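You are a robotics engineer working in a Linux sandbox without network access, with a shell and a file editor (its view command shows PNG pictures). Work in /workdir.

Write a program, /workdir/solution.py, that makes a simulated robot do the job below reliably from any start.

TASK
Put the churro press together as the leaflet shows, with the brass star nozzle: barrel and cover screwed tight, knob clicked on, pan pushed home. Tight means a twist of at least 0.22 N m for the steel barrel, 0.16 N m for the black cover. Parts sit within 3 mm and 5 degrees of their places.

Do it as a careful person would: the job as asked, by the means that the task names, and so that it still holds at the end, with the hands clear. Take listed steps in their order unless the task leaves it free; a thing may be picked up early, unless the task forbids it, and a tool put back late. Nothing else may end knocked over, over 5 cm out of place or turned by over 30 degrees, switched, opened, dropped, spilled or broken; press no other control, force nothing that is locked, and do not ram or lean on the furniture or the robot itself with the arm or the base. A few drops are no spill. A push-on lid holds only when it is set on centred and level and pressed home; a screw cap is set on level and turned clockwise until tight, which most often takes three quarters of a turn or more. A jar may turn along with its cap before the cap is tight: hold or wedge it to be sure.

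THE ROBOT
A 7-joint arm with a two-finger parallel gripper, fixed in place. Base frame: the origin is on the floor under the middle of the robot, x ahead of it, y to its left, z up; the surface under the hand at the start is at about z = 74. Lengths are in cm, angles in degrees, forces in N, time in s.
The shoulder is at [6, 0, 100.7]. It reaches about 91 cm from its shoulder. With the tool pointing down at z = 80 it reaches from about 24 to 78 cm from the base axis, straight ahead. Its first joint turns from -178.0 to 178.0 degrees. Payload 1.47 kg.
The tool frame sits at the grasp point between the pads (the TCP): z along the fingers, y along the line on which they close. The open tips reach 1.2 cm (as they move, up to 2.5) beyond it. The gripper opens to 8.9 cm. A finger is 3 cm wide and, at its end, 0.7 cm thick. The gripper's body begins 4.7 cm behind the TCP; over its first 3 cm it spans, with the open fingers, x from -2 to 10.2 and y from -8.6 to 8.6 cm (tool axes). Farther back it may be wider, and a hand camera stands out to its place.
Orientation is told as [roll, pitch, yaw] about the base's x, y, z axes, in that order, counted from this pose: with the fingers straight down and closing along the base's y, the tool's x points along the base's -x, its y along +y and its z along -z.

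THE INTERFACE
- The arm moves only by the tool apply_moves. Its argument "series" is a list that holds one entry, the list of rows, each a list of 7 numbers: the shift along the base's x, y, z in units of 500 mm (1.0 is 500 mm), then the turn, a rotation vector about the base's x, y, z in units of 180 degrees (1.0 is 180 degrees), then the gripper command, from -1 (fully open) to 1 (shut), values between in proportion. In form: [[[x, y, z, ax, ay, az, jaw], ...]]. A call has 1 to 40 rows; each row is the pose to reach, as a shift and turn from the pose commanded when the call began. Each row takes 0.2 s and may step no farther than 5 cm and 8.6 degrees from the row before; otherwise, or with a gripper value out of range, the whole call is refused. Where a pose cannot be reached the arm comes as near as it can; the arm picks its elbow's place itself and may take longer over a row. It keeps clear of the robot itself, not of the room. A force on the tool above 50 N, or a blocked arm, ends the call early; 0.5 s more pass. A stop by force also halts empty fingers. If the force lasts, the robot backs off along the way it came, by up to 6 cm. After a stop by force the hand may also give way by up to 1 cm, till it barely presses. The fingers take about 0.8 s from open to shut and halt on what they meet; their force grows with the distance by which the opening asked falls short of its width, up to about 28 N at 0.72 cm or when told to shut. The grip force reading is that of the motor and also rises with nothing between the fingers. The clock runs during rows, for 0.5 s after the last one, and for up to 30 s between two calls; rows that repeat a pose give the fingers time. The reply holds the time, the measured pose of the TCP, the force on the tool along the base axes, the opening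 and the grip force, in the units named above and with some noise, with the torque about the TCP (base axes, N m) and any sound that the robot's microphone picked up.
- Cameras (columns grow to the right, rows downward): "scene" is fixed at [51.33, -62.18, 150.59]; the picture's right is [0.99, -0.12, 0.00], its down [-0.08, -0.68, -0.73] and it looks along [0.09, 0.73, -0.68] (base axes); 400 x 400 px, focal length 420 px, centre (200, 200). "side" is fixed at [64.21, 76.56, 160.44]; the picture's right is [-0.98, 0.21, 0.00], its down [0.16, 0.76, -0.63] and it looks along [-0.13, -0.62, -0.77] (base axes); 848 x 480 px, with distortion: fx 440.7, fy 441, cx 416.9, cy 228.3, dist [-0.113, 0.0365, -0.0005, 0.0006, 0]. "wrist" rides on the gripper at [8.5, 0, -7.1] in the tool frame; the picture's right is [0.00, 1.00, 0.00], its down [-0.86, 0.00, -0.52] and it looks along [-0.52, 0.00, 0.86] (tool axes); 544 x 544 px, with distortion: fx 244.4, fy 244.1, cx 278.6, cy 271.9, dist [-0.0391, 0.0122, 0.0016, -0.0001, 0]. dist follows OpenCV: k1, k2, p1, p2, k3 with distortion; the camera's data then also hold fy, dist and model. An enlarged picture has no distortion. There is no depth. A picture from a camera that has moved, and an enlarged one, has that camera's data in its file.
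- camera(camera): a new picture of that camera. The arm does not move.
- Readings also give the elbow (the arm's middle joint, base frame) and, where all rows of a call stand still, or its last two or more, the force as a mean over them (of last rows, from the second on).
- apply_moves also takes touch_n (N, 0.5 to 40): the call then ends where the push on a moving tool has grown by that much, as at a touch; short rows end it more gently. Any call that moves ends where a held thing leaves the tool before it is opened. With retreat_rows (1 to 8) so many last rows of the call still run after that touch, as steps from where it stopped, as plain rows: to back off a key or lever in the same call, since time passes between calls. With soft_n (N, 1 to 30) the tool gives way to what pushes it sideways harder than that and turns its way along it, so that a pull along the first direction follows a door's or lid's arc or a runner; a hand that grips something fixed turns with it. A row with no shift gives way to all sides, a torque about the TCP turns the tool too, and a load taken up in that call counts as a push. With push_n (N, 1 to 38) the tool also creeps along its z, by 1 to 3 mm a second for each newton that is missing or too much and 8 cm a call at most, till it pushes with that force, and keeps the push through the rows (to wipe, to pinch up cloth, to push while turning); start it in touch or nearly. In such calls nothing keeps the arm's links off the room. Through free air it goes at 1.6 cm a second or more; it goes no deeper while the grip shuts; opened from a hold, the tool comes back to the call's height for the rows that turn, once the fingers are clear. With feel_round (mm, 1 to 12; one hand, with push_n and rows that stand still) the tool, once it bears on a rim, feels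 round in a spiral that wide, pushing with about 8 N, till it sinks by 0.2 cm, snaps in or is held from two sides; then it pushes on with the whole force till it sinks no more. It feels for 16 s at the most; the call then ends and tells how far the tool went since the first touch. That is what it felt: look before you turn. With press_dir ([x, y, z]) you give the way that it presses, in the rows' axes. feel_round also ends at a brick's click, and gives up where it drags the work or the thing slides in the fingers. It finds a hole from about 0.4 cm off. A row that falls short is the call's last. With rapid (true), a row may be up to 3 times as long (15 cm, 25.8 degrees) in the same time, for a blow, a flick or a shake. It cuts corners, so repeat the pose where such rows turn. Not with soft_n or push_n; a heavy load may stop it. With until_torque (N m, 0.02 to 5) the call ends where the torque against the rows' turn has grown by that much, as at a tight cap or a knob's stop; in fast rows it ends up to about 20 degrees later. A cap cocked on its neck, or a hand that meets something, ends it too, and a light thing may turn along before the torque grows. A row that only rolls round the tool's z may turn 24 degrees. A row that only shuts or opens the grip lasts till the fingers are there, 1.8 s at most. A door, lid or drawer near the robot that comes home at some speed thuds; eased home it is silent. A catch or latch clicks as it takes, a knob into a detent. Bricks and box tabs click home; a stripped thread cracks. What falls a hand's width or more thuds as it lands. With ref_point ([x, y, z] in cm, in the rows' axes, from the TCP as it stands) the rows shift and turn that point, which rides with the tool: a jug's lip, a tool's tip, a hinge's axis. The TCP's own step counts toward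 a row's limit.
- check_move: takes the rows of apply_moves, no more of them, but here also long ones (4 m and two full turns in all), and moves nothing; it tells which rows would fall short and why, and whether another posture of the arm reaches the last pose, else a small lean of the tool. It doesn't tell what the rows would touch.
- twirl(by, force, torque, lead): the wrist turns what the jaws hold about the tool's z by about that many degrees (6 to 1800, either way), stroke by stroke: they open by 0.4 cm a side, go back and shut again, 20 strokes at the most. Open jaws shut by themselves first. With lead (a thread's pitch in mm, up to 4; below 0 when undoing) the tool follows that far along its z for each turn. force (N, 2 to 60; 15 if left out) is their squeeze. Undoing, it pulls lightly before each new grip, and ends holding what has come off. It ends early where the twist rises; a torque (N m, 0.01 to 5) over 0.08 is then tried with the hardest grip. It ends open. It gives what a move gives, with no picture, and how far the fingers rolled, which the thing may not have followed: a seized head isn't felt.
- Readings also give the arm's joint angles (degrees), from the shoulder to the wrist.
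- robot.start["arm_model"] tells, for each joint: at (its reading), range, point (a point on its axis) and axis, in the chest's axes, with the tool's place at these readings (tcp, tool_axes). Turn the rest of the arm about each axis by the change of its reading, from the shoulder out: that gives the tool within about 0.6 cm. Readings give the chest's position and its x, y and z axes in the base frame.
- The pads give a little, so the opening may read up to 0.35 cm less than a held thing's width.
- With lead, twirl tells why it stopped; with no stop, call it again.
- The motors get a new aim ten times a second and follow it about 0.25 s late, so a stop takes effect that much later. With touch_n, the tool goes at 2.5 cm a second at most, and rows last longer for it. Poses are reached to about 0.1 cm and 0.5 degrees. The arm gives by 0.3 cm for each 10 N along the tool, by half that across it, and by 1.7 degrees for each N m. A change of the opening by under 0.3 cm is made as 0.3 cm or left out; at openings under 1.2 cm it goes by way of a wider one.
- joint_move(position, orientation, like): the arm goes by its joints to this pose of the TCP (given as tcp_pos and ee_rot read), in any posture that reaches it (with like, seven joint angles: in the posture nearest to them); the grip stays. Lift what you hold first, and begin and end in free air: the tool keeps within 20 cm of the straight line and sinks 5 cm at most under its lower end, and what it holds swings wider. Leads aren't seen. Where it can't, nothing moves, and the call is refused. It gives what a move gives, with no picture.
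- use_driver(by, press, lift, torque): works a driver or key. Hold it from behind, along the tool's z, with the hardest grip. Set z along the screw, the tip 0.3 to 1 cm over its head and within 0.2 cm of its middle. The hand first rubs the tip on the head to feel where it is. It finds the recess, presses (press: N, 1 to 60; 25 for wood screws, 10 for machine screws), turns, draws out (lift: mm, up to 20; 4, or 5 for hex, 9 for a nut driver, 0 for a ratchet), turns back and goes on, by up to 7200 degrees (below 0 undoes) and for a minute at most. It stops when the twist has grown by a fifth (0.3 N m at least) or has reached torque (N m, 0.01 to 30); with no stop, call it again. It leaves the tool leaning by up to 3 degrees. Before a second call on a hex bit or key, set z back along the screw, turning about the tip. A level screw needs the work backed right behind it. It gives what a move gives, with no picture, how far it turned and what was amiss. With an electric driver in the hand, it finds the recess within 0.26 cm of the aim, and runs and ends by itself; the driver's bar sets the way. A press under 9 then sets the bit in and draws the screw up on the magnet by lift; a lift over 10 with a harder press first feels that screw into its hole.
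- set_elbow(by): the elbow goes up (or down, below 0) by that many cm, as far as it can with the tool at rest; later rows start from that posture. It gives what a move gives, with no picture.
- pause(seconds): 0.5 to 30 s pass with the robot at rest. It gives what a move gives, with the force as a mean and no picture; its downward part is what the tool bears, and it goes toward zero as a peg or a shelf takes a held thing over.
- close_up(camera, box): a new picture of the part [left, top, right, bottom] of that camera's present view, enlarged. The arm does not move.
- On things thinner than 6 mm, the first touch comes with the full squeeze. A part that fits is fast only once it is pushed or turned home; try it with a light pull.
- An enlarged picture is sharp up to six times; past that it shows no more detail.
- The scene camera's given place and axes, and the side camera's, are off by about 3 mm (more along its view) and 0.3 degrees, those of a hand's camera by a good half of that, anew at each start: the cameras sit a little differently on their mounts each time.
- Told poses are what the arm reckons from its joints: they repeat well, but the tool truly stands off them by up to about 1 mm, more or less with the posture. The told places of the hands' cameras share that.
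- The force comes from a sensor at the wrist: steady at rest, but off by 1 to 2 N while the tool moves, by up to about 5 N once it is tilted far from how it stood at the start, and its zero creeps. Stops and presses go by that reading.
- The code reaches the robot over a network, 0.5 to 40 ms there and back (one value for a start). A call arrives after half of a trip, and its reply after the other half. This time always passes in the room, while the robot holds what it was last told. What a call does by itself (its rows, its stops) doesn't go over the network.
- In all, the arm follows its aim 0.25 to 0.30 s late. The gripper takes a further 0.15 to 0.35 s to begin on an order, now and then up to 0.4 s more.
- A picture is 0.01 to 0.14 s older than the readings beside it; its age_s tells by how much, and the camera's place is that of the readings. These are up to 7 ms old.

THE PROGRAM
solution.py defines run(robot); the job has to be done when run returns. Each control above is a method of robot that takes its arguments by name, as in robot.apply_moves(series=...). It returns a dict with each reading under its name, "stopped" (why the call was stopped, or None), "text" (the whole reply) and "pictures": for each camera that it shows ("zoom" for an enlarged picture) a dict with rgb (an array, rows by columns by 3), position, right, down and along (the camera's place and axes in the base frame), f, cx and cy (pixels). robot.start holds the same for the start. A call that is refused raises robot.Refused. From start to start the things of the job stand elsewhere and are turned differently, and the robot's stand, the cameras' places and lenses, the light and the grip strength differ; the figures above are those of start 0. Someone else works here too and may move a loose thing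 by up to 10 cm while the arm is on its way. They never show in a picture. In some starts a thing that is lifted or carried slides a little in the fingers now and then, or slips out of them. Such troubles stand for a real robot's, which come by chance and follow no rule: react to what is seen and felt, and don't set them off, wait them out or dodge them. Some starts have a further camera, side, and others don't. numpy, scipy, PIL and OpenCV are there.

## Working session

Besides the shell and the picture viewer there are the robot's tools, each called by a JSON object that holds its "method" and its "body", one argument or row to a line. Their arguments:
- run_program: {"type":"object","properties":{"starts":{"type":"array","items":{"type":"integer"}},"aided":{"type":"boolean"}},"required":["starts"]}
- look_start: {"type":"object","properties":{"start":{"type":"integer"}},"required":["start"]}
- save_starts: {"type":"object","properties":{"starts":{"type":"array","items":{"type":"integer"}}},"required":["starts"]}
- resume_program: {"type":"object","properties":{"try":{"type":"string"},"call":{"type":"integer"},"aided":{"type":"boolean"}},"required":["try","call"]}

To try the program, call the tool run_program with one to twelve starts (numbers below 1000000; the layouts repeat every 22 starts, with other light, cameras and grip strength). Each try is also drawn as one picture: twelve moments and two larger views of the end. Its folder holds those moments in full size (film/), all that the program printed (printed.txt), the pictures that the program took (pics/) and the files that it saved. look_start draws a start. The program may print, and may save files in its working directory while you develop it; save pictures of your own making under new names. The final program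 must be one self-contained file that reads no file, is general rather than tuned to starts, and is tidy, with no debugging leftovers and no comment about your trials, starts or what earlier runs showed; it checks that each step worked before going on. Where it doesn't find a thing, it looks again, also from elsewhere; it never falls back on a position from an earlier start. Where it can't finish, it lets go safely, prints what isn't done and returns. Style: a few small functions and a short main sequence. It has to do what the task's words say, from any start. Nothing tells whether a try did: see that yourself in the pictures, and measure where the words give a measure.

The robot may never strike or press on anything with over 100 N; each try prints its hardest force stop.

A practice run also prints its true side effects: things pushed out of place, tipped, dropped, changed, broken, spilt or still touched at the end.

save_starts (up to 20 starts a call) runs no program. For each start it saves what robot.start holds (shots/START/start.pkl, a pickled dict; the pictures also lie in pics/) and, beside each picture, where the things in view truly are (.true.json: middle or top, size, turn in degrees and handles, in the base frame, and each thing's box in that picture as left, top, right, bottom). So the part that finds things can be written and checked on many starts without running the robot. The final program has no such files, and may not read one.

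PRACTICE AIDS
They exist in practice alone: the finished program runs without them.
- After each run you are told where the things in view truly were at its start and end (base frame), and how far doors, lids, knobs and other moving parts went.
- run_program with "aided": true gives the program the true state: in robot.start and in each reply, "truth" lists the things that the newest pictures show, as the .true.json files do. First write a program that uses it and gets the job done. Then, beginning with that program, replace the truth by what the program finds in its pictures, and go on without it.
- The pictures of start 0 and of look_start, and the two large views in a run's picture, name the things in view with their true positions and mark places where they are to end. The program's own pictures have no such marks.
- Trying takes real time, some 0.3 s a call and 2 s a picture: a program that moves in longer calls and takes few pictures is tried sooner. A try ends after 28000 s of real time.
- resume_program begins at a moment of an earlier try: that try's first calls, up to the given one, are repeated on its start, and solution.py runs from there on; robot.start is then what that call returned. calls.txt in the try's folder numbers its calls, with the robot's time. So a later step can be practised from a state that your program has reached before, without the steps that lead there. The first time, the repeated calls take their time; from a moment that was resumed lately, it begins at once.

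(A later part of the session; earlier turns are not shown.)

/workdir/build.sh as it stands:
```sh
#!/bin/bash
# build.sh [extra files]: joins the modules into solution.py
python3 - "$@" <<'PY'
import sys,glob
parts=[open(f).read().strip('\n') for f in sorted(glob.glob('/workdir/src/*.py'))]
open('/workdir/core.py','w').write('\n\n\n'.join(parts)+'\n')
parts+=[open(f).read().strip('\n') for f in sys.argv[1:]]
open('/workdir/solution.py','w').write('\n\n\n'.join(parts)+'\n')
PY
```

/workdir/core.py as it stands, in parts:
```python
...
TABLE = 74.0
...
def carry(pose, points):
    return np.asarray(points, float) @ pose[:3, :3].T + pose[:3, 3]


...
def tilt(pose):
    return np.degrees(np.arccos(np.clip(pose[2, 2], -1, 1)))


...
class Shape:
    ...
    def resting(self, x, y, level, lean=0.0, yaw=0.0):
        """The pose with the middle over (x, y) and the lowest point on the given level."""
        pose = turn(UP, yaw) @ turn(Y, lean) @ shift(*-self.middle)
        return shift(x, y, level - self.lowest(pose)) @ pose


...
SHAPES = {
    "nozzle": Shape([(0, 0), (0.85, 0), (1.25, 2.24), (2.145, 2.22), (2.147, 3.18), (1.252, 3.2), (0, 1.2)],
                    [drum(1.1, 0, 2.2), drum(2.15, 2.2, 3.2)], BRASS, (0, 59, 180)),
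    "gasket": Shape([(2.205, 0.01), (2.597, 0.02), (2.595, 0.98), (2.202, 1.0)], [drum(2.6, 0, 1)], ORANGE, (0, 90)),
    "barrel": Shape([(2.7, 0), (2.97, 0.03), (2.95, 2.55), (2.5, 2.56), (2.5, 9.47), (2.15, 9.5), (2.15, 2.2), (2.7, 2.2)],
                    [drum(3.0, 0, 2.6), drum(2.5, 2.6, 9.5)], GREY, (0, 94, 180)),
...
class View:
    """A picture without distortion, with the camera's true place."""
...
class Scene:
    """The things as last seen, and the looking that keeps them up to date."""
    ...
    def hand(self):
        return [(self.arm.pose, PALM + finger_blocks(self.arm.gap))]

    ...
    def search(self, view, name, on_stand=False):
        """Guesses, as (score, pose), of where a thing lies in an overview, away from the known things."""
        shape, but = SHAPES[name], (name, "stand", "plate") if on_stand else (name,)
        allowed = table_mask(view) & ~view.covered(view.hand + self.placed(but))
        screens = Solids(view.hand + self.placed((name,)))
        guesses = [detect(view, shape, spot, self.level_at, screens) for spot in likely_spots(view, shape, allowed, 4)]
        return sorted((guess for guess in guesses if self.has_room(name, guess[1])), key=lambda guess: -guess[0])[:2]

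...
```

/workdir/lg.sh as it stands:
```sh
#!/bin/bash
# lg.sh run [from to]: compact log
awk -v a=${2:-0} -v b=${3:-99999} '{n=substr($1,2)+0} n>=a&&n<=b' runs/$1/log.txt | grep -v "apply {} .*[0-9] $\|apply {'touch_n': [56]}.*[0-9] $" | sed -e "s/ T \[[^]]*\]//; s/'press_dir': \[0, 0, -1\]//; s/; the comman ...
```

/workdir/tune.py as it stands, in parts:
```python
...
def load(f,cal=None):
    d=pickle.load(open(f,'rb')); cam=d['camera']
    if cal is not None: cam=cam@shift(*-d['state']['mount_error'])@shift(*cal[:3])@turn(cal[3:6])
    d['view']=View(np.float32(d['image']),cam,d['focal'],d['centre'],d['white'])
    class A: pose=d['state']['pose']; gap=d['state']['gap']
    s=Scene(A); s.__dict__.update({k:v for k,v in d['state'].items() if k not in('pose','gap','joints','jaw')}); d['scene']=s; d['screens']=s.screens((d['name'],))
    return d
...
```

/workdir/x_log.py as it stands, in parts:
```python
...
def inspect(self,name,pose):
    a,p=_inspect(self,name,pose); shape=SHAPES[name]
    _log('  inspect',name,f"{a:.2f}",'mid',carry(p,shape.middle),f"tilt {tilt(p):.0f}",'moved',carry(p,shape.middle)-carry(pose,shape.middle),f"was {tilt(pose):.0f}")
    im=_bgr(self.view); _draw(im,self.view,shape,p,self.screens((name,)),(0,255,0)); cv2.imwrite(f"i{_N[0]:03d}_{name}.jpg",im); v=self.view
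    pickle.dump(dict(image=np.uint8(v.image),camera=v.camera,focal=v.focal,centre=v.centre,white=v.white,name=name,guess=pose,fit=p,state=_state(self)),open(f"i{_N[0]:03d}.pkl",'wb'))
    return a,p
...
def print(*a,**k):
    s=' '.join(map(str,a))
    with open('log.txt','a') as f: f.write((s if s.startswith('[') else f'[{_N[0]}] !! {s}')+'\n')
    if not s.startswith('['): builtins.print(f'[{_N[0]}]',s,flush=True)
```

{"method": "run_program", "body": {
  "starts": [0,1,2,5,6,7,8,9,11,12],
  "aided": true
}}

```text
start 0: the program ran to its end; ended at 378 s after 273 calls; force stops 0; side effects: none; picture: runs/035_start0/film.png
truly, at the start (base frame, cm): brass star nozzle middle [55.3, 50.2, 75.6], turned 137.0 degrees; orange gasket middle [76.7, 12.5, 74.5], turned 154.0 degrees; white plunger middle [59.1, -27.2, 80.5], turned -50.0 degrees; wooden palm disc middle [55.0, 19.8, 74.7], turned 4.0 degrees; steel drip pan middle [55.4, -7.2, 74.9], turned -111.0 degrees; steel barrel middle [70.1, 24.2, 76.8], turned -139.0 degrees; black cover middle [68.2, -5.4, 74.8], turned -55.0 degrees; red knob middle [48.1, 19.0, 75.1], turned -101.0 degrees; plain steel nozzle middle [58.0, 28.2, 76.0], turned -90.0 degrees; nozzle block middle [58.0, 32.0, 75.3], turned -90.0 degrees
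truly, at the end (base frame, cm): 
[107] gasket the fingers missed the gasket
[177] lost disc
[212] lost nozzle
[241] lost cover
[273] lost knob

start 1: the program ran to its end; ended at 352 s after 270 calls; force stops 0; side effects: none; picture: runs/035_start1/film.png
truly, at the start (base frame, cm): brass star nozzle middle [47.3, 22.4, 75.6], turned -85.0 degrees; orange gasket middle [81.3, 12.5, 74.5], turned 65.0 degrees; white plunger middle [53.8, 6.1, 80.5], turned 155.0 degrees; wooden palm disc middle [82.0, 21.2, 74.7], turned -84.0 degrees; steel drip pan middle [68.6, -1.8, 74.9], turned 93.0 degrees; steel barrel middle [74.4, 37.8, 76.8], turned 72.0 degrees; black cover middle [45.1, -6.0, 74.8], turned -82.0 degrees; red knob middle [65.6, -25.8, 75.1], turned 30.0 degrees; plain steel nozzle middle [63.0, 33.2, 76.0], turned -90.0 degrees
truly, at the end (base frame, cm): brass star nozzle middle [60.8, 20.7, 76.2], turned -40.0 degrees; orange gasket middle [49.0, 8.7, 76.6], turned 56.0 degrees; white plunger middle [42.2, 2.6, 75.3], turned 99.0 degrees; wooden palm disc middle [82.1, 21.2, 74.7], turned -89.0 degrees; steel drip pan middle [50.4, 26.9, 74.9], turned -120.0 degrees; steel barrel middle [64.2, 26.1, 76.8], turned 79.0 degrees; black cover middle [37.4, -4.7, 74.8], turned -83.0 degrees; red knob middle [51.0, 13.3, 75.1], turned -15.0 degrees; plain steel nozzle middle [63.0, 33.2, 76.0], turned -90.0 degrees; nozzle block middle [63.0, 37.1, 75.3], turned -90.0 degrees
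[183] disc the disc has slipped out
[234] cover the cover is not where it was

start 2: the program ran to its end; ended at 409 s after 323 calls; force stops 0; side effects: ch star was dropped, not set down; ch plunger was dropped, not set down; ch pan was dropped, not set down; picture: runs/035_start2/film.png
truly, at the start (base frame, cm): brass star nozzle middle [79.7, 27.8, 75.6], turned 100.0 degrees; orange gasket middle [81.6, 9.3, 74.5], turned 123.0 degrees; white plunger middle [63.7, -20.1, 80.5], turned -114.0 degrees; wooden palm disc middle [53.1, -16.8, 74.7], turned 164.0 degrees; steel drip pan middle [47.7, -36.3, 74.9], turned 115.0 degrees; steel barrel middle [68.1, 15.3, 76.8], turned 159.0 degrees; black cover middle [40.8, -17.9, 74.8], turned -37.0 degrees; red knob middle [48.6, 2.6, 75.1], turned -76.0 degrees; plain steel nozzle middle [58.0, 18.2, 76.0], turned -90.0 degrees; nozzle block middle [58.0, 22.0, 75.3], turned -90.0 degrees
truly, at the end (base frame, cm): brass star nozzle middle [54.2, 12.2, 76.5], turned -86.0 degrees; orange gasket middle [53.3, -2.0, 75.1], turned 90.0 degrees; white plunger middle [73.6, -20.5, 75.3], turned -125.0 degrees; wooden palm disc middle [55.9, 5.6, 75.3], turned -175.0 degrees; steel drip pan middle [48.6, 17.5, 74.9], turned -152.0 degrees; steel barrel middle [44.2, 2.2, 76.8], turned 47.0 degrees; black cover middle [53.4, -6.6, 75.7], turned -3.0 degrees; red knob middle [61.7, -2.2, 75.7], turned -143.0 degrees; plain steel nozzle middle [58.2, 18.9, 76.0], turned -92.0 degrees; nozzle block middle [58.2, 22.6, 75.3], turned -89.0 degrees; leaflet middle [97.7, -11.2, 87.3], turned -91.0 degrees

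start 5: the program ran to its end; ended at 425 s after 307 calls; force stops 0; side effects: ch pan was dropped, not set down; ch barrel was dropped, not set down; ch plunger was dropped, not set down; picture: runs/035_start5/film.png
truly, at the start (base frame, cm): brass star nozzle middle [38.0, 13.3, 75.6], turned 3.0 degrees; orange gasket middle [67.1, -8.8, 74.5], turned 107.0 degrees; white plunger middle [77.7, -17.6, 80.5], turned -34.0 degrees; wooden palm disc middle [52.2, -6.3, 74.7], turned 114.0 degrees; steel drip pan middle [56.6, -32.5, 74.9], turned 86.0 degrees; steel barrel middle [74.1, 17.3, 76.8], turned -38.0 degrees; black cover middle [77.2, -6.4, 74.8], turned 11.0 degrees; red knob middle [59.0, -19.2, 75.1], turned 76.0 degrees
truly, at the end (base frame, cm): 
[133] lost gasket
[180] lost barrel
[211] lost disc
[243] lost nozzle
[277] lost cover
[307] lost knob

start 6: the program ran to its end; ended at 423 s after 338 calls; force stops 0; side effects: none; picture: runs/035_start6/film.png
truly, at the start (base frame, cm): brass star nozzle middle [59.5, 6.4, 76.2], turned -152.0 degrees; orange gasket middle [73.4, 18.9, 74.5], turned -154.0 degrees; white plunger middle [66.4, -12.7, 80.5], turned -144.0 degrees; wooden palm disc middle [75.9, 9.2, 74.7], turned 78.0 degrees; steel drip pan middle [78.6, -32.7, 74.9], turned 104.0 degrees; steel barrel middle [69.2, 35.0, 76.8], turned 62.0 degrees; black cover middle [57.1, -7.5, 74.8], turned 108.0 degrees; red knob middle [74.3, -21.0, 75.1], turned -136.0 degrees; plain steel nozzle middle [58.0, 23.2, 76.0], turned -90.0 degrees
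truly, at the end (base frame, cm): brass star nozzle middle [54.9, 12.0, 77.6], turned -156.0 degrees; orange gasket middle [4.3, 22.8, 5.1], turned -162.0 degrees; white plunger middle [65.9, -23.0, 75.3], turned 162.0 degrees; wooden palm disc middle [54.8, 8.9, 75.3], turned 38.0 degrees; steel drip pan middle [48.5, 27.8, 74.9], turned 131.0 degrees; steel barrel middle [52.3, 18.6, 76.8], turned -118.0 degrees; black cover middle [59.6, -3.7, 75.2], turned -51.0 degrees; red knob middle [57.0, 8.9, 77.1], turned -123.0 degrees; plain steel nozzle middle [57.9, 23.5, 76.0], turned -94.0 degrees; nozzle block middle [58.0, 27.3, 75.3], turned -90.0 degrees; leaflet middle [93.6, 7.6, 87.3], turned -92.0 degrees
[139] fell gasket

start 7: the program ran to its end; ended at 328 s after 255 calls; force stops 0; side effects: none; picture: runs/035_start7/film.png
truly, at the start (base frame, cm): brass star nozzle middle [57.3, 39.6, 75.6], turned -38.0 degrees; orange gasket middle [47.2, 25.1, 74.5], turned -72.0 degrees; white plunger middle [69.6, -15.9, 80.5], turned 61.0 degrees; wooden palm disc middle [69.8, -24.5, 74.7], turned -138.0 degrees; steel drip pan middle [55.7, -34.1, 74.9], turned 46.0 degrees; steel barrel middle [74.4, 23.9, 76.8], turned 56.0 degrees; black cover middle [66.5, -39.2, 74.8], turned 100.0 degrees; red knob middle [52.8, -20.8, 75.1], turned 59.0 degrees; nozzle block middle [58.0, 22.0, 75.3], turned -90.0 degrees; plain steel nozzle middle [58.0, 18.2, 76.0], turned -90.0 degrees
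truly, at the end (base frame, cm): brass star nozzle middle [57.3, 39.6, 75.6], turned -38.0 degrees; orange gasket middle [60.4, 6.1, 75.1], turned -95.0 degrees; white plunger middle [66.7, -35.5, 75.3], turned 82.0 degrees; wooden palm disc middle [53.1, 2.0, 75.3], turned -125.0 degrees; steel drip pan middle [55.6, -34.0, 74.9], turned 25.0 degrees; steel barrel middle [45.6, 18.5, 76.8], turned 39.0 degrees; black cover middle [68.1, -20.1, 74.8], turned 46.0 degrees; red knob middle [59.2, -2.0, 75.7], turned -75.0 degrees; plain steel nozzle middle [58.0, 18.2, 76.0], turned -90.0 degrees; nozzle block middle [58.0, 22.0, 75.3], turned -90.0 degrees; leaflet middle [93.3, -2.0, 87.3], turned -90.0 degrees
[79] pan the arm was stopped on its way: the held thing left the tool; the commanded pose is now the measured one
[198] nozzle the nozzle is not where it was
[218] cover the arm was stopped on its way: the held thing left the tool; the commanded pose is now the measured one

start 8: the program ran to its end; ended at 432 s after 345 calls; force stops 0; side effects: ch star was dropped, not set down; ch barrel was dropped, not set down; ch plunger was dropped, not set down; picture: runs/035_start8/film.png
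truly, at the start (base frame, cm): brass star nozzle middle [65.1, 14.1, 76.2], turned 178.0 degrees; orange gasket middle [79.4, 1.0, 74.5], turned 22.0 degrees; white plunger middle [69.4, -17.3, 80.5], turned 110.0 degrees; wooden palm disc middle [54.9, 25.0, 74.7], turned 86.0 degrees; steel drip pan middle [67.7, 0.9, 74.9], turned 100.0 degrees; steel barrel middle [78.7, 39.1, 76.8], turned 149.0 degrees; black cover middle [49.3, 10.6, 74.8], turned -110.0 degrees; red knob middle [55.1, -13.0, 75.1], turned -88.0 degrees; plain steel nozzle middle [63.0, 33.2, 76.0], turned -90.0 degrees; nozzle block middle [63.0, 37.0, 75.3], turned -90.0 degrees
truly, at the end (base frame, cm): brass star nozzle middle [58.5, 14.2, 76.1], turned -172.0 degrees; orange gasket middle [52.7, 25.8, 75.5], turned 144.0 degrees; white plunger middle [66.1, -5.6, 75.3], turned 3.0 degrees; wooden palm disc middle [55.0, 25.0, 74.7], turned 87.0 degrees; steel drip pan middle [40.2, 35.7, 74.9], turned 141.0 degrees; steel barrel middle [33.7, 23.0, 76.8], turned -170.0 degrees; black cover middle [64.1, 9.4, 75.4], turned -108.0 degrees; red knob middle [62.9, 16.6, 75.7], turned -140.0 degrees; plain steel nozzle middle [63.0, 33.2, 76.0], turned -90.0 degrees; nozzle block middle [63.0, 37.0, 75.3], turned -90.0 degrees; leaflet middle [95.8, 13.4, 87.3], turned -91.0 degrees
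[84] pan no clear way for the arm
[92] Setback: the pan has slipped out.
[227] disc the disc is nowhere to be seen

start 9: the program ran to its end; ended at 381 s after 307 calls; force stops 0; side effects: ch plunger was dropped, not set down; ch barrel was dropped, not set down; ch star was dropped, not set down; ch pan was dropped, not set down; picture: runs/035_start9/film.png
truly, at the start (base frame, cm): brass star nozzle middle [65.4, 10.5, 75.5], turned 11.0 degrees; orange gasket middle [68.7, 2.2, 74.5], turned 171.0 degrees; white plunger middle [74.4, -24.7, 80.5], turned -177.0 degrees; wooden palm disc middle [54.8, 0.6, 74.7], turned -64.0 degrees; steel drip pan middle [43.6, -4.7, 74.9], turned -56.0 degrees; steel barrel middle [68.8, 57.8, 76.8], turned -172.0 degrees; black cover middle [75.6, 11.8, 74.8], turned -100.0 degrees; red knob middle [48.1, -18.5, 75.1], turned 109.0 degrees; plain steel nozzle middle [58.0, 38.2, 76.0], turned -90.0 degrees
truly, at the end (base frame, cm): brass star nozzle middle [52.2, 35.7, 76.3], turned 32.0 degrees; orange gasket middle [44.7, 29.0, 74.5], turned -108.0 degrees; white plunger middle [68.3, -28.4, 75.3], turned 159.0 degrees; wooden palm disc middle [53.0, 31.2, 74.7], turned 79.0 degrees; steel drip pan middle [63.9, 29.6, 75.3], turned -63.0 degrees; steel barrel middle [56.6, 22.7, 79.3], turned -26.0 degrees; black cover middle [50.1, 11.5, 74.8], turned 27.0 degrees; red knob middle [45.8, -24.1, 75.1], turned 110.0 degrees
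[306] knob the knob is not where it was

start 11: the program ran to its end; ended at 365 s after 275 calls; force stops 0; side effects: none; picture: runs/035_start11/film.png
truly, at the start (base frame, cm): brass star nozzle middle [48.6, 34.3, 75.6], turned 25.0 degrees; orange gasket middle [76.1, 18.6, 74.5], turned -154.0 degrees; white plunger middle [62.5, -17.9, 80.5], turned -118.0 degrees; wooden palm disc middle [43.4, 1.7, 74.7], turned -170.0 degrees; steel drip pan middle [67.2, -25.9, 74.9], turned 98.0 degrees; steel barrel middle [72.0, 34.7, 76.8], turned 105.0 degrees; black cover middle [65.6, -5.1, 74.8], turned 107.0 degrees; red knob middle [77.0, -2.4, 75.1], turned -104.0 degrees
truly, at the end (base frame, cm): 
[103] gasket the gasket is not where it was
[178] lost disc
[210] lost nozzle
[240] lost cover
[275] lost knob

start 12: the program ran to its end; ended at 390 s after 304 calls; force stops 0; side effects: ch barrel was dropped, not set down; ch plunger was dropped, not set down; ch pan was dropped, not set down; picture: runs/035_start12/film.png
truly, at the start (base frame, cm): brass star nozzle middle [81.3, 26.4, 75.6], turned 179.0 degrees; orange gasket middle [46.6, 6.3, 74.5], turned -65.0 degrees; white plunger middle [71.2, 19.9, 80.5], turned 155.0 degrees; wooden palm disc middle [44.4, -7.3, 74.7], turned 4.0 degrees; steel drip pan middle [70.7, -30.0, 74.9], turned -179.0 degrees; steel barrel middle [51.1, 35.6, 76.8], turned 97.0 degrees; black cover middle [71.6, -17.2, 74.8], turned 143.0 degrees; red knob middle [57.1, -21.1, 75.1], turned 10.0 degrees; plain steel nozzle middle [58.0, 18.2, 76.0], turned -90.0 degrees; nozzle block middle [58.0, 22.0, 75.3], turned -90.0 degrees
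truly, at the end (base frame, cm): brass star nozzle middle [59.4, 0.1, 76.2], turned -99.0 degrees; orange gasket middle [43.1, 10.0, 74.5], turned -65.0 degrees; white plunger middle [58.0, 46.6, 75.3], turned -17.0 degrees; wooden palm disc middle [63.7, 14.9, 74.7], turned -22.0 degrees; steel drip pan middle [55.8, 11.3, 75.2], turned 59.0 degrees; steel barrel middle [49.2, -3.9, 77.0], turned 78.0 degrees; black cover middle [49.0, 2.5, 74.8], turned 132.0 degrees; red knob middle [46.2, 8.0, 75.1], turned 156.0 degrees; plain steel nozzle middle [58.0, 18.2, 76.0], turned -90.0 degrees; nozzle block middle [58.0, 22.0, 75.3], turned -90.0 degrees
[118] gasket the gasket is not where it was
[269] lost cover
```

```bash
cd /workdir && ./lg.sh 035_start0 95 180 | cut -c1-200; ./lg.sh 034_start20 70 90; grep -h DROP runs/035*/log.txt | sed -e "s/'name': '[a-z ]*', //; s/'size.*'yaw'/yaw/; s/, 'box.*//" | awk '{print $3,$5,$6,$7,"tilt",$11}' | sort | column -c 200
```

```text
[101] measure gasket 0.57 at [76.73 12.55 73.99] d [-0.05 0.16 -0. ] 
[107] !! gasket the fingers missed the gasket
[108] pause {'seconds': 1.5} [75.68 10.73 80.77] F [ 0.2 0. -0.3] gap 2.59 0.0 
[111] STOCK {'gasket': (76.3, 19.3, 0, 0.69)}
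[112] inspect barrel 0.41 mid [70.2 24.06 76.82] tilt 94 moved [ 0.12 0.17 -0. ] was 94
[112] PLAN barrel cost 13.6 final False from [73.75 27.2 77.15] tilt 94 pick[lean 24 cam -139] put[lean 70 cam 42] goal [40. 36. 74.] tcp [-0.74 0. 7.57] open 6.6
[117] measure barrel 0.68 at [73.71 27.28 77.15] d [-0.04 0.08 0. ] turn [ 0. -0. 0.08]
[122] apply {'touch_n': 15} [68.03 22.18 80.39] F [ 0.1 0.4 -2.9] gap 4.97 27.7 
[128] pause {'seconds': 3} [60.01 10.69 92.1 ] F [ 0.6 0.3 -1.2] gap 8.88 0.0 
[145] DROP barrel {'name': 'steel barrel', 'centre': [50.6, 8.1, 77.2], 'size': [6.0, 6.0, 9.5], 'yaw': 75.0, 'tilt': 99, 'foot_top_z': [72.6, 81.8]}
[146] inspect barrel 0.44 mid [50.64 8.09 77.08] tilt 98 moved [ 0.04 -0.01 -0.12] was 99
[148] STOCK {'disc': (56.2, 20.7, 0, 0.61)}
[149] inspect disc 0.58 mid [56.2 20.72 74.7 ] tilt 0 moved [ 0. 0.02 -0. ] was 0
[149] PLAN disc cost 1.6 final True from [56.2 20.72 74. ] tilt 0 pick[lean 0 cam 90] put[lean 0 cam 15] goal [66.05 9.93 92.9 ] tcp [ 0. -0. 2.38] open 7.0
[153] measure disc 0.97 at [56.16 20.77 74. ] d [-0.04 0.05 -0. ] turn [ 0. -0. 0.09]
[158] apply {'touch_n': 15} [56.16 20.76 79.38] F [ 0. -0.1 -0.5] gap 5.37 27.8 
[162] pause {'seconds': 3} [64.09 14.41 92.33] F [-0.1 0.5 0. ] gap 8.88 0.0 
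[177] !! lost disc
[73] measure gasket 0.93 at [83.99 9.89 73.99] d [ 0.01 0.03 -0. ] 
[79] !! Setback: the fingers missed the gasket.
[80] pause {'seconds': 1.5} [81.2 6.99 80.87] F [-0.1 -0.7 -0.1] gap 1.8 0.1 
[80] == move gasket cpu 30 t 118.5
[85] inspect gasket 0.84 mid [84.99 9.25 74.49] tilt 0 moved [ 1. -0.64 0. ] was 0
[85] PLAN gasket cost 6.1 final True from [84.9 9.2 74.71] tilt 16 pick[lean 16 cam 120] put[lean 0 cam 15] goal [71.15 10. 82.05] tcp [0. 2.1 3.01] open 1.8bash: column: command not found
```

View /workdir/runs/035_start0/film.png

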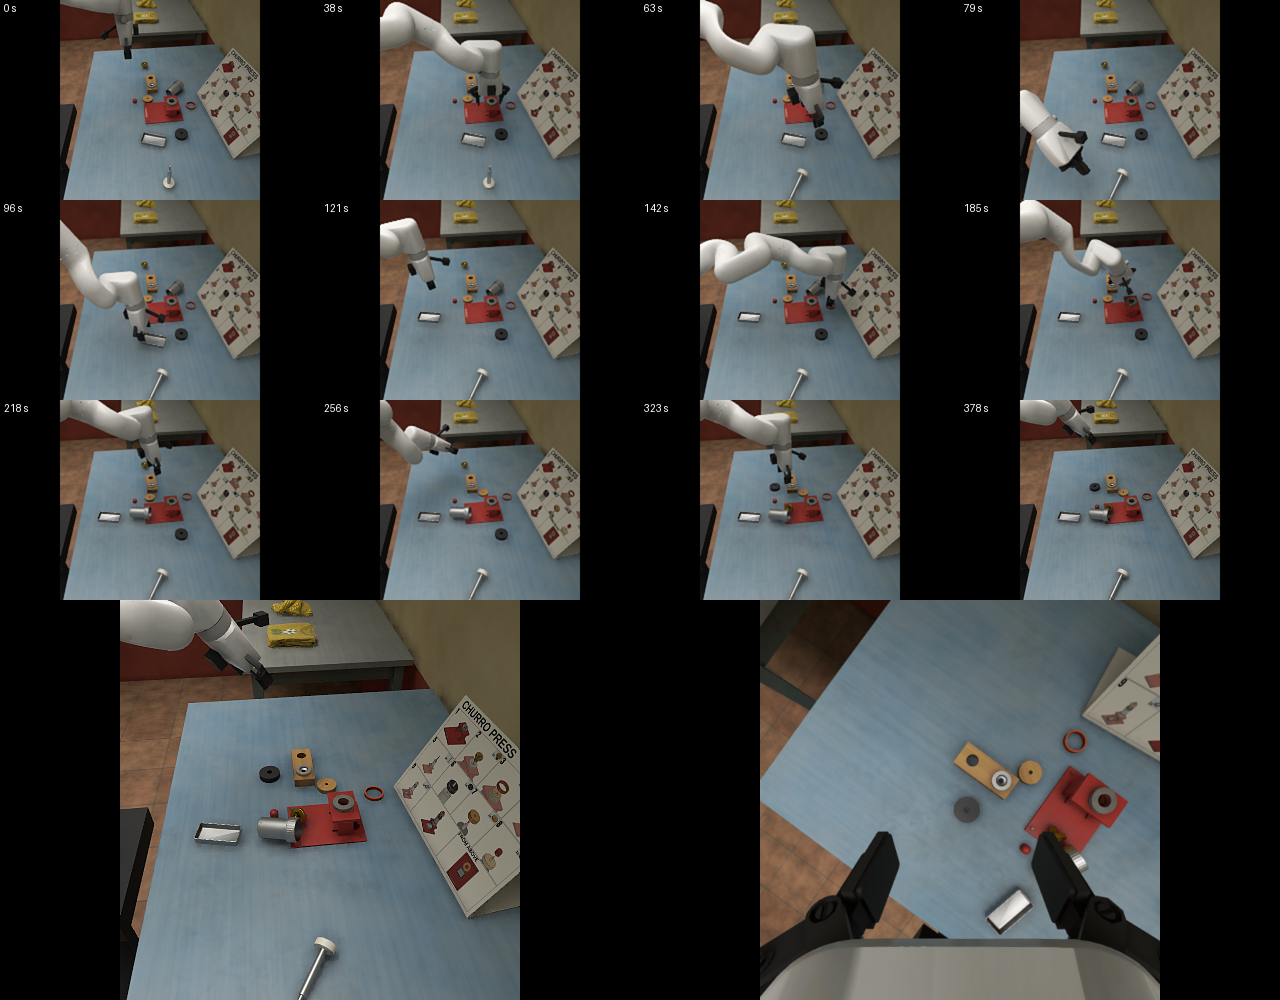

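```bash
cd /workdir && for s in 0 2 6 7 9; do grep -A4 "PLAN plunger" runs/035_start$s/log.txt | head -0; awk '/PLAN plunger/{f=1} f&&/pause|DROP/{print} /DROP plunger/{f=0}' runs/035_start$s/log.txt | cut -c1-150; done; python3 - <<'E'
import glob,pickle
for f in sorted(glob.glob('/workdir/runs/035*/drop_*.pkl'),key=lambda f:f.split('drop_')[1]):
    d=pickle.load(open(f,'rb')); t=d['truth']; print(f.split('/')[3][9:],d['name'],t['centre'],t['tilt'],end=' | ')
E
sed -n '/^\[7[3-9]\]/p' runs/034_start20/log.txt | cut -c1-220; grep "PLAN gasket" runs/034_start20/log.txt
```

```text
[30] pause {'seconds': 3} [ 60.77 -17.62 102.7 ] F [ 0.3 -0.1  0.2] T [0.01 0.05 0.  ] gap 8.88 0.2 
[55] DROP plunger {'name': 'white plunger', 'centre': [54.1, -28.4, 75.3], 'size': [4.2, 4.2, 13.1], 'yaw': -38.0, 'tilt': 98, 'foot_top_z': [71.5, 79
[31] pause {'seconds': 3} [ 64.38 -14.08 102.78] F [-0.4  0.1  0.1] T [-0.02 -0.05 -0.01] gap 8.88 0.0 
[62] DROP plunger {'name': 'white plunger', 'centre': [73.6, -20.5, 75.3], 'size': [4.2, 4.2, 13.1], 'yaw': -125.0, 'tilt': 98, 'foot_top_z': [71.8, 7
[48] pause {'seconds': 3} [ 66.16  -7.28 102.71] F [ 0.1  0.3 -0.1] T [-0.05  0.   -0.01] gap 8.88 0.1 
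[71] DROP plunger {'name': 'white plunger', 'centre': [65.9, -23.0, 75.3], 'size': [4.2, 4.2, 13.1], 'yaw': 162.0, 'tilt': 98, 'foot_top_z': [71.6, 79
[33] pause {'seconds': 3} [ 68.27 -10.79 102.7 ] F [-0.1  0.   0.1] T [ 0.   -0.02  0.01] gap 8.89 0.1 
[63] DROP plunger {'name': 'white plunger', 'centre': [66.4, -36.2, 75.3], 'size': [4.2, 4.2, 13.1], 'yaw': 89.0, 'tilt': 98, 'foot_top_z': [71.5, 79.
[34] pause {'seconds': 3} [ 71.94 -13.24 102.76] F [ 0.2 -0.3  0.2] T [0.02 0.04 0.  ] gap 8.88 0.0 
[59] DROP plunger {'name': 'white plunger', 'centre': [68.3, -28.4, 75.3], 'size': [4.2, 4.2, 13.1], 'yaw': 159.0, 'tilt': 98, 'foot_top_z': [71.5, 79
8 barrel [33.7, 23.0, 76.8] 94 | 11 barrel [39.2, 26.9, 76.8] 94 | 12 barrel [49.2, -3.9, 77.0] 98 | 6 barrel [52.3, 18.6, 76.8] 94 | 2 barrel [44.2, 2.2, 76.8] 94 | 0 barrel [50.6, 8.1, 77.2] 99 | 7 barrel [45.6, 18.5, 76.8] 94 | 1 barrel [64.2, 26.1, 76.8] 94 | 9 barrel [56.5, 22.7, 79.3] 0 | 8 cover [64.1, 9.4, 75.4] 0 | 6 cover [59.6, -3.7, 75.2] 172 | 2 cover [53.4, -6.6, 75.7] 18 | 9 cover [50.1, 11.5, 74.8] 180 | 12 disc [63.7, 14.9, 74.7] 180 | 6 disc [54.8, 8.9, 75.3] 0 | 2 disc [55.4, 6.3, 75.3] 0 | 7 disc [53.1, 2.0, 75.3] 0 | 9 disc [53.0, 31.2, 74.7] 180 | 8 gasket [52.7, 25.8, 75.5] 154 | 2 gasket [53.1, -1.8, 75.1] 180 | 7 gasket [60.4, 6.1, 75.1] 0 | 1 gasket [49.0, 8.7, 76.6] 90 | 9 gasket [44.7, 29.0, 74.5] 0 | 8 knob [62.9, 16.6, 75.7] 90 | 12 knob [46.2, 8.0, 75.1] 89 | 6 knob [57.0, 8.9, 77.1] 0 | 2 knob [61.7, -2.2, 75.7] 90 | 7 knob [59.2, -2.0, 75.7] 158 | 1 knob [51.0, 13.3, 75.1] 90 | 8 nozzle [58.5, 14.2, 76.1] 58 | 12 nozzle [59.4, 0.1, 76.2] 180 | 6 nozzle [54.9, 12.0, 77.6] 3 | 2 nozzle [54.2, 12.2, 76.5] 149 | 1 nozzle [60.8, 20.7, 76.2] 0 | 9 nozzle [52.2, 35.7, 76.3] 156 | 5 pan [39.5, 1.6, 74.9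] 0 | 11 pan [53.0, 27.7, 76.2] 149 | 12 pan [55.8, 11.2, 75.2] 4 | 6 pan [48.5, 27.8, 74.9] 0 | 2 pan [54.2, 18.1, 76.5] 135 | 0 pan [35.3, 8.9, 74.9] 0 | 1 pan [50.4, 26.9, 74.9] 0 | 9 pan [63.9, 29.6, 75.3] 5 | 8 plunger [62.6, 7.1, 75.9] 98 | 5 plunger [81.1, -22.3, 75.3] 98 | 11 plunger [52.8, -19.0, 75.3] 98 | 12 plunger [58.0, 46.6, 75.3] 98 | 6 plunger [65.9, -23.0, 75.3] 98 | 2 plunger [73.6, -20.5, 75.3] 98 | 0 plunger [54.1, -28.4, 75.3] 98 | 7 plunger [66.4, -36.2, 75.3] 98 | 1 plunger [42.2, 2.9, 75.3] 98 | 9 plunger [68.3, -28.4, 75.3] 98 | [73]   measure gasket  0.93 at [83.99  9.89 73.99] d [ 0.01  0.03 -0.  ] turn [-0.    0.    0.13]
[74] apply {'touch_n': 5} [81.58  7.61 78.13] F [-0.3 -0.6  0. ] T [ 0.08 -0.04  0.04] gap 1.72 0.1 
[75] apply {'touch_n': 5} [81.83  7.69 77.49] F [-0.2 -0.7 -0.3] T [ 0.1  -0.04  0.04] gap 1.72 0.0 
[76] apply {'touch_n': 5} [81.94  7.82 77.02] F [-0.5 -0.7  0. ] T [ 0.1  -0.06  0.04] gap 1.72 0.2 
[77] apply {} [82.01  7.8  77.37] F [-0.7 -0.9  3.5] T [ 0.08 -0.07  0.03] gap 0.0 19.9 
[78] apply {} [81.92  7.75 77.1 ] F [-0.8 -0.8  1.3] T [ 0.1  -0.01  0.05] gap 1.8 0.0 
[79] !! Setback: the fingers missed the gasket.
[67] PLAN gasket cost 5.7 final True from [83.91  9.78 74.71] tilt 16 pick[lean 16 cam -45] put[lean 0 cam -0] goal [71.15 10.   82.05] tcp [ 0.   -2.1   3.01] open 1.8
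[85] PLAN gasket cost 6.1 final True from [84.9   9.2  74.71] tilt 16 pick[lean 16 cam 120] put[lean 0 cam 15] goal [71.15 10.   82.05] tcp [0.   2.1  3.01] open 1.8
```

```bash
cd /workdir && ./build.sh x_log.py && cat > td.py <<'E'
from dev import *
import sys
from multiprocessing import Pool
def scene_of(st):
    class A: pose=st['pose']; gap=st['gap']
    s=Scene(A); s.__dict__.update({k:v for k,v in st.items() if k not in('pose','gap','joints','jaw')}); return s
def view_of(d): return View(np.float32(d['image']),d['camera'],d['focal'],d['centre'],d['white'])
FILES=sorted(glob.glob('/workdir/runs/03[5-9]*/drop_*.pkl'),key=lambda f:f.split('drop_')[1]+f)
def err(name,pose,t):
    tl=tilt(pose); tt=t['tilt']
    if name in('gasket','disc'): tl,tt=min(tl,180-tl),min(tt,180-tt)
    return carry(pose,SHAPES[name].middle)-t['centre'],tl-tt
def one(f):
    d=pickle.load(open(f,'rb')); name,t=d['name'],d['truth']; out=f"{f.split('/')[3][9:]:>2} {name:7} z{t['centre'][2]} t{t['tilt']:<3}"
    for o in d['overviews'][-2:]:
        s=scene_of(o['state']); v=view_of(o); v.hand=s.hand()
        g=[x for on in (False,True) for x in s.search(v,name,on)]
        good=[sc for sc,p in g if np.linalg.norm(err(name,p,t)[0][:2])<2.5]; bad=[sc for sc,p in g if np.linalg.norm(err(name,p,t)[0][:2])>=2.5]
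        out+=f" ov {max(good,default=0):.2f}/{max(bad,default=0):.2f}"
    for c in d['closeups']:
        s=scene_of(c['state']); v=view_of(c); s.close_up=lambda *a:v
        sc,p=s.inspect(name,SHAPES[name].resting(*t['centre'][:2],TABLE)); e,a=err(name,p,t)
        out+=f" | {sc:.2f} e{np.linalg.norm(e):.1f} a{a:+.0f}"
    return out
if __name__=='__main__':
    with Pool(2) as P:
        for l in P.imap(one,FILES): print(l)
E
time OMP_NUM_THREADS=1 python3 td.py
```

```text
 0 barrel  z77.2 t99  ov 0.00/0.33 ov 0.42/0.47 | 0.26 e0.4 a-5 | 0.25 e0.4 a-5 | 0.43 e0.1 a-1
 1 barrel  z76.8 t94  ov 0.45/0.40 ov 0.28/0.00 | 0.35 e0.2 a-0 | 0.35 e0.1 a-0 | 0.38 e0.2 a-0
11 barrel  z76.8 t94  ov 0.00/0.32 ov 0.00/0.41 | 0.39 e0.1 a+0 | 0.38 e0.1 a-1 | 0.35 e0.2 a-0
12 barrel  z77.0 t98  ov 0.34/0.28 ov 0.45/0.00 | 0.38 e0.1 a-1 | 0.23 e0.3 a-4 | 0.41 e0.0 a-1
 2 barrel  z76.8 t94  ov 0.35/0.20 ov 0.39/0.22 | 0.38 e0.2 a+0 | 0.37 e0.2 a+0 | 0.40 e0.2 a-0
 6 barrel  z76.8 t94  ov 0.52/0.00 ov 0.00/0.53 | 0.44 e0.1 a-0 | 0.45 e0.1 a+0 | 0.34 e0.1 a-0
 7 barrel  z76.8 t94  ov 0.43/0.00 ov 0.00/0.50 | 0.40 e0.1 a+0 | 0.32 e0.1 a+0 | 0.40 e0.1 a-0
 8 barrel  z76.8 t94  ov 0.52/0.23 ov 0.00/0.40 | 0.40 e0.1 a+0 | 0.16 e0.7 a+0 | 0.16 e3.4 a-0
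 9 barrel  z79.3 t0   ov 0.50/0.26 ov 0.51/0.35 | 0.34 e0.3 a+0 | 0.32 e0.3 a+0 | 0.36 e0.3 a+0
 2 cover   z75.7 t18  ov 0.64/0.00 ov 0.60/0.00 | 0.44 e0.3 a+1 | 0.18 e0.5 a-18 | 0.39 e0.3 a-2
 6 cover   z75.2 t172 ov 0.52/0.00 ov 0.59/0.00 | 0.18 e0.4 a-172 | 0.71 e0.1 a+0 | 0.23 e0.6 a-172
 8 cover   z75.4 t0   ov 0.57/0.39 ov 0.00/0.37 | 0.37 e0.1 a+0 | 0.59 e0.1 a+0 | 0.36 e0.1 a+0
 9 cover   z74.8 t180 ov 0.54/0.00 ov 0.67/0.00 | 0.38 e0.3 a-180 | 0.52 e0.3 a-0 | 0.38 e0.2 a-180
12 disc    z74.7 t180 ov 0.74/0.00 ov 0.61/0.00 | 0.53 e0.1 a+0 | 0.65 e0.2 a+0 | 0.59 e0.1 a+0
 2 disc    z75.3 t0   ov 0.70/0.00 ov 0.70/0.00 | 0.54 e0.2 a+0 | 0.55 e0.2 a+0 | 0.53 e0.2 a+0
 6 disc    z75.3 t0   ov 0.72/0.00 ov 0.67/0.00 | 0.46 e0.1 a+0 | 0.58 e0.2 a+0 | 0.44 e0.1 a+0
 7 disc    z75.3 t0   ov 0.69/0.00 ov 0.75/0.00 | 0.56 e0.0 a+0 | 0.52 e0.0 a+0 | 0.52 e0.1 a+0
 9 disc    z74.7 t180 ov 0.77/0.00 ov 0.61/0.00 | 0.59 e0.4 a+0 | 0.77 e0.4 a+0 | 0.71 e0.3 a+0
 1 gasket  z76.6 t90  ov 0.53/0.37 ov 0.65/0.00 | 0.66 e0.1 a-0 | 0.51 e0.1 a-0 | 0.69 e0.1 a-0
 2 gasket  z75.1 t180 ov 0.60/0.00 ov 0.59/0.00 | 0.77 e0.3 a+0 | 0.70 e0.2 a+0 | 0.69 e0.2 a+0
 7 gasket  z75.1 t0   ov 0.69/0.00 ov 0.00/0.25 | 0.72 e0.0 a+0 | 0.76 e0.1 a+0 | 0.77 e0.0 a+0
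 8 gasket  z75.5 t154 ov 0.00/0.56 ov 0.00/0.68 | 0.00 e1.1 a-26 | 0.00 e1.1 a-26 | 0.00 e1.1 a-26
 9 gasket  z74.5 t0   ov 0.32/0.25 ov 0.47/0.36 | 0.89 e0.3 a+0 | 0.88 e0.3 a+0 | 0.83 e0.2 a+0
 1 knob    z75.1 t90  ov 0.70/0.31 ov 0.78/0.27 | 0.52 e0.2 a+0 | 0.50 e0.2 a-90 | 0.28 e0.3 a-90
12 knob    z75.1 t89  ov 0.00/0.40 ov 0.62/0.26 | 0.47 e0.1 a+1 | 0.40 e0.3 a-89 | 0.38 e0.6 a-81
 2 knob    z75.7 t90  ov 0.48/0.00 ov 0.00/0.61 | 0.00 e1.1 a+0 | 0.41 e0.2 a+0 | 0.56 e0.2 a-0
 6 knob    z77.1 t0   ov 0.00/0.53 ov 0.00/0.41 | 0.00 e1.5 a+0 | 0.00 e1.6 a+0 | 0.76 e0.5 a+3
 7 knob    z75.7 t158 ov 0.53/0.00 ov 0.52/0.32 | 0.26 e0.2 a-68 | 0.35 e0.2 a-73 | 0.45 e0.2 a-68
 8 knob    z75.7 t90  ov 0.72/0.40 ov 0.75/0.36 | 0.31 e0.1 a-90 | 0.53 e0.0 a+0 | 0.66 e0.2 a+0
 1 nozzle  z76.2 t0   ov 0.80/0.23 ov 0.77/0.22 | 0.59 e0.1 a+0 | 0.54 e0.1 a+0 | 0.56 e0.1 a+0
12 nozzle  z76.2 t180 ov 0.69/0.00 ov 0.46/0.00 | 0.38 e0.1 a-0 | 0.45 e0.2 a-0 | 0.38 e0.2 a-0
 2 nozzle  z76.5 t149 ov 0.38/0.00 ov 0.41/0.00 | 0.18 e1.1 a+31 | 0.10 e0.9 a+31 | 0.24 e0.9 a-149
 6 nozzle  z77.6 t3   ov 0.53/0.00 ov 0.74/0.00 | 0.00 e1.4 a-3 | 0.40 e1.7 a-0 | 0.44 e0.9 a+1
 8 nozzle  z76.1 t58  ov 0.42/0.00 ov 0.46/0.00 | 0.38 e0.1 a+1 | 0.42 e0.1 a+1 | 0.35 e0.1 a+1
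 9 nozzle  z76.3 t156 ov 0.47/0.00 ov 0.34/0.00 | 0.20 e1.3 a-97 | 0.14 e1.2 a-156 | 0.21 e0.8 a-156
 0 pan     z74.9 t0   ov 0.00/0.31 ov 0.00/0.33 | 0.62 e0.2 a+0 | 0.48 e0.2 a+0 | 0.65 e0.1 a+0
 1 pan     z74.9 t0   ov 0.81/0.00 ov 0.81/0.00 | 0.52 e0.3 a+0 | 0.39 e0.2 a+0 | 0.46 e0.2 a+0
11 pan     z76.2 t149 ov 0.42/0.00 ov 0.00/0.29 | 0.21 e2.0 a+31 | 0.20 e1.4 a-149 | 0.15 e1.6 a+31
12 pan     z75.2 t4   ov 0.70/0.00 ov 0.00/0.27 | 0.60 e0.3 a-2 | 0.62 e0.4 a-4 | 0.51 e0.4 a-4
 2 pan     z76.5 t135 ov 0.38/0.00 ov 0.00/0.26 | 0.00 e5.0 a-135 | 0.18 e1.7 a-135 | 0.04 e2.6 a-135
 5 pan     z74.9 t0   ov 0.00/0.27 ov 0.45/0.25 | 0.81 e0.1 a+0 | 0.51 e0.1 a+0 | 0.42 e0.1 a+0
 6 pan     z74.9 t0   ov 0.76/0.00 ov 0.77/0.00 | 0.55 e0.2 a+0 | 0.59 e0.2 a+0 | 0.57 e0.3 a+1
 9 pan     z75.3 t5   ov 0.65/0.00 ov 0.61/0.00 | 0.77 e0.4 a-1 | 0.34 e0.4 a-5 | 0.57 e0.4 a+1
 0 plunger z75.3 t98  ov 0.40/0.18 ov 0.47/0.00 | 0.24 e0.5 a-0 | 0.15 e0.1 a-0 | 0.21 e0.6 a+0
 1 plunger z75.3 t98  ov 0.00/0.13 ov 0.00/0.40 | 0.30 e0.2 a+0 | 0.18 e0.3 a+0 | 0.33 e0.2 a+0
11 plunger z75.3 t98  ov 0.00/0.22 ov 0.40/0.00 | 0.19 e0.6 a+0 | 0.16 e0.4 a+0 | 0.27 e0.3 a+0
12 plunger z75.3 t98  ov 0.28/0.33 ov 0.40/0.00 | 0.17 e0.5 a-0 | 0.45 e0.5 a+0 | 0.14 e0.5 a-0
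 2 plunger z75.3 t98  ov 0.41/0.00 ov 0.51/0.14 | 0.17 e0.5 a-0 | 0.13 e0.3 a-0 | 0.16 e0.2 a-0
 5 plunger z75.3 t98  ov 0.51/0.00 ov 0.42/0.00 | 0.12 e0.2 a+0 | 0.23 e0.2 a+0 | 0.16 e0.4 a+0
 6 plunger z75.3 t98  ov 0.45/0.00 ov 0.50/0.00 | 0.20 e0.3 a+0 | 0.33 e0.1 a-0 | 0.17 e0.5 a+0
 7 plunger z75.3 t98  ov 0.41/0.00 ov 0.29/0.00 | 0.30 e0.3 a-0 | 0.17 e0.5 a-0 | 0.23 e0.3 a+0
 8 plunger z75.9 t98  ov 0.00/0.05 ov 0.00/0.28 | 0.00 e0.7 a+0 | 0.00 e0.8 a+0 | 0.00 e0.6 a+0
 9 plunger z75.3 t98  ov 0.44/0.00 ov 0.42/0.00 | 0.35 e0.3 a-0 | 0.17 e0.8 a-0 | 0.41 e0.3 a-0
real	1m49.255s
user	3m30.500s
sys	0m1.995s
```

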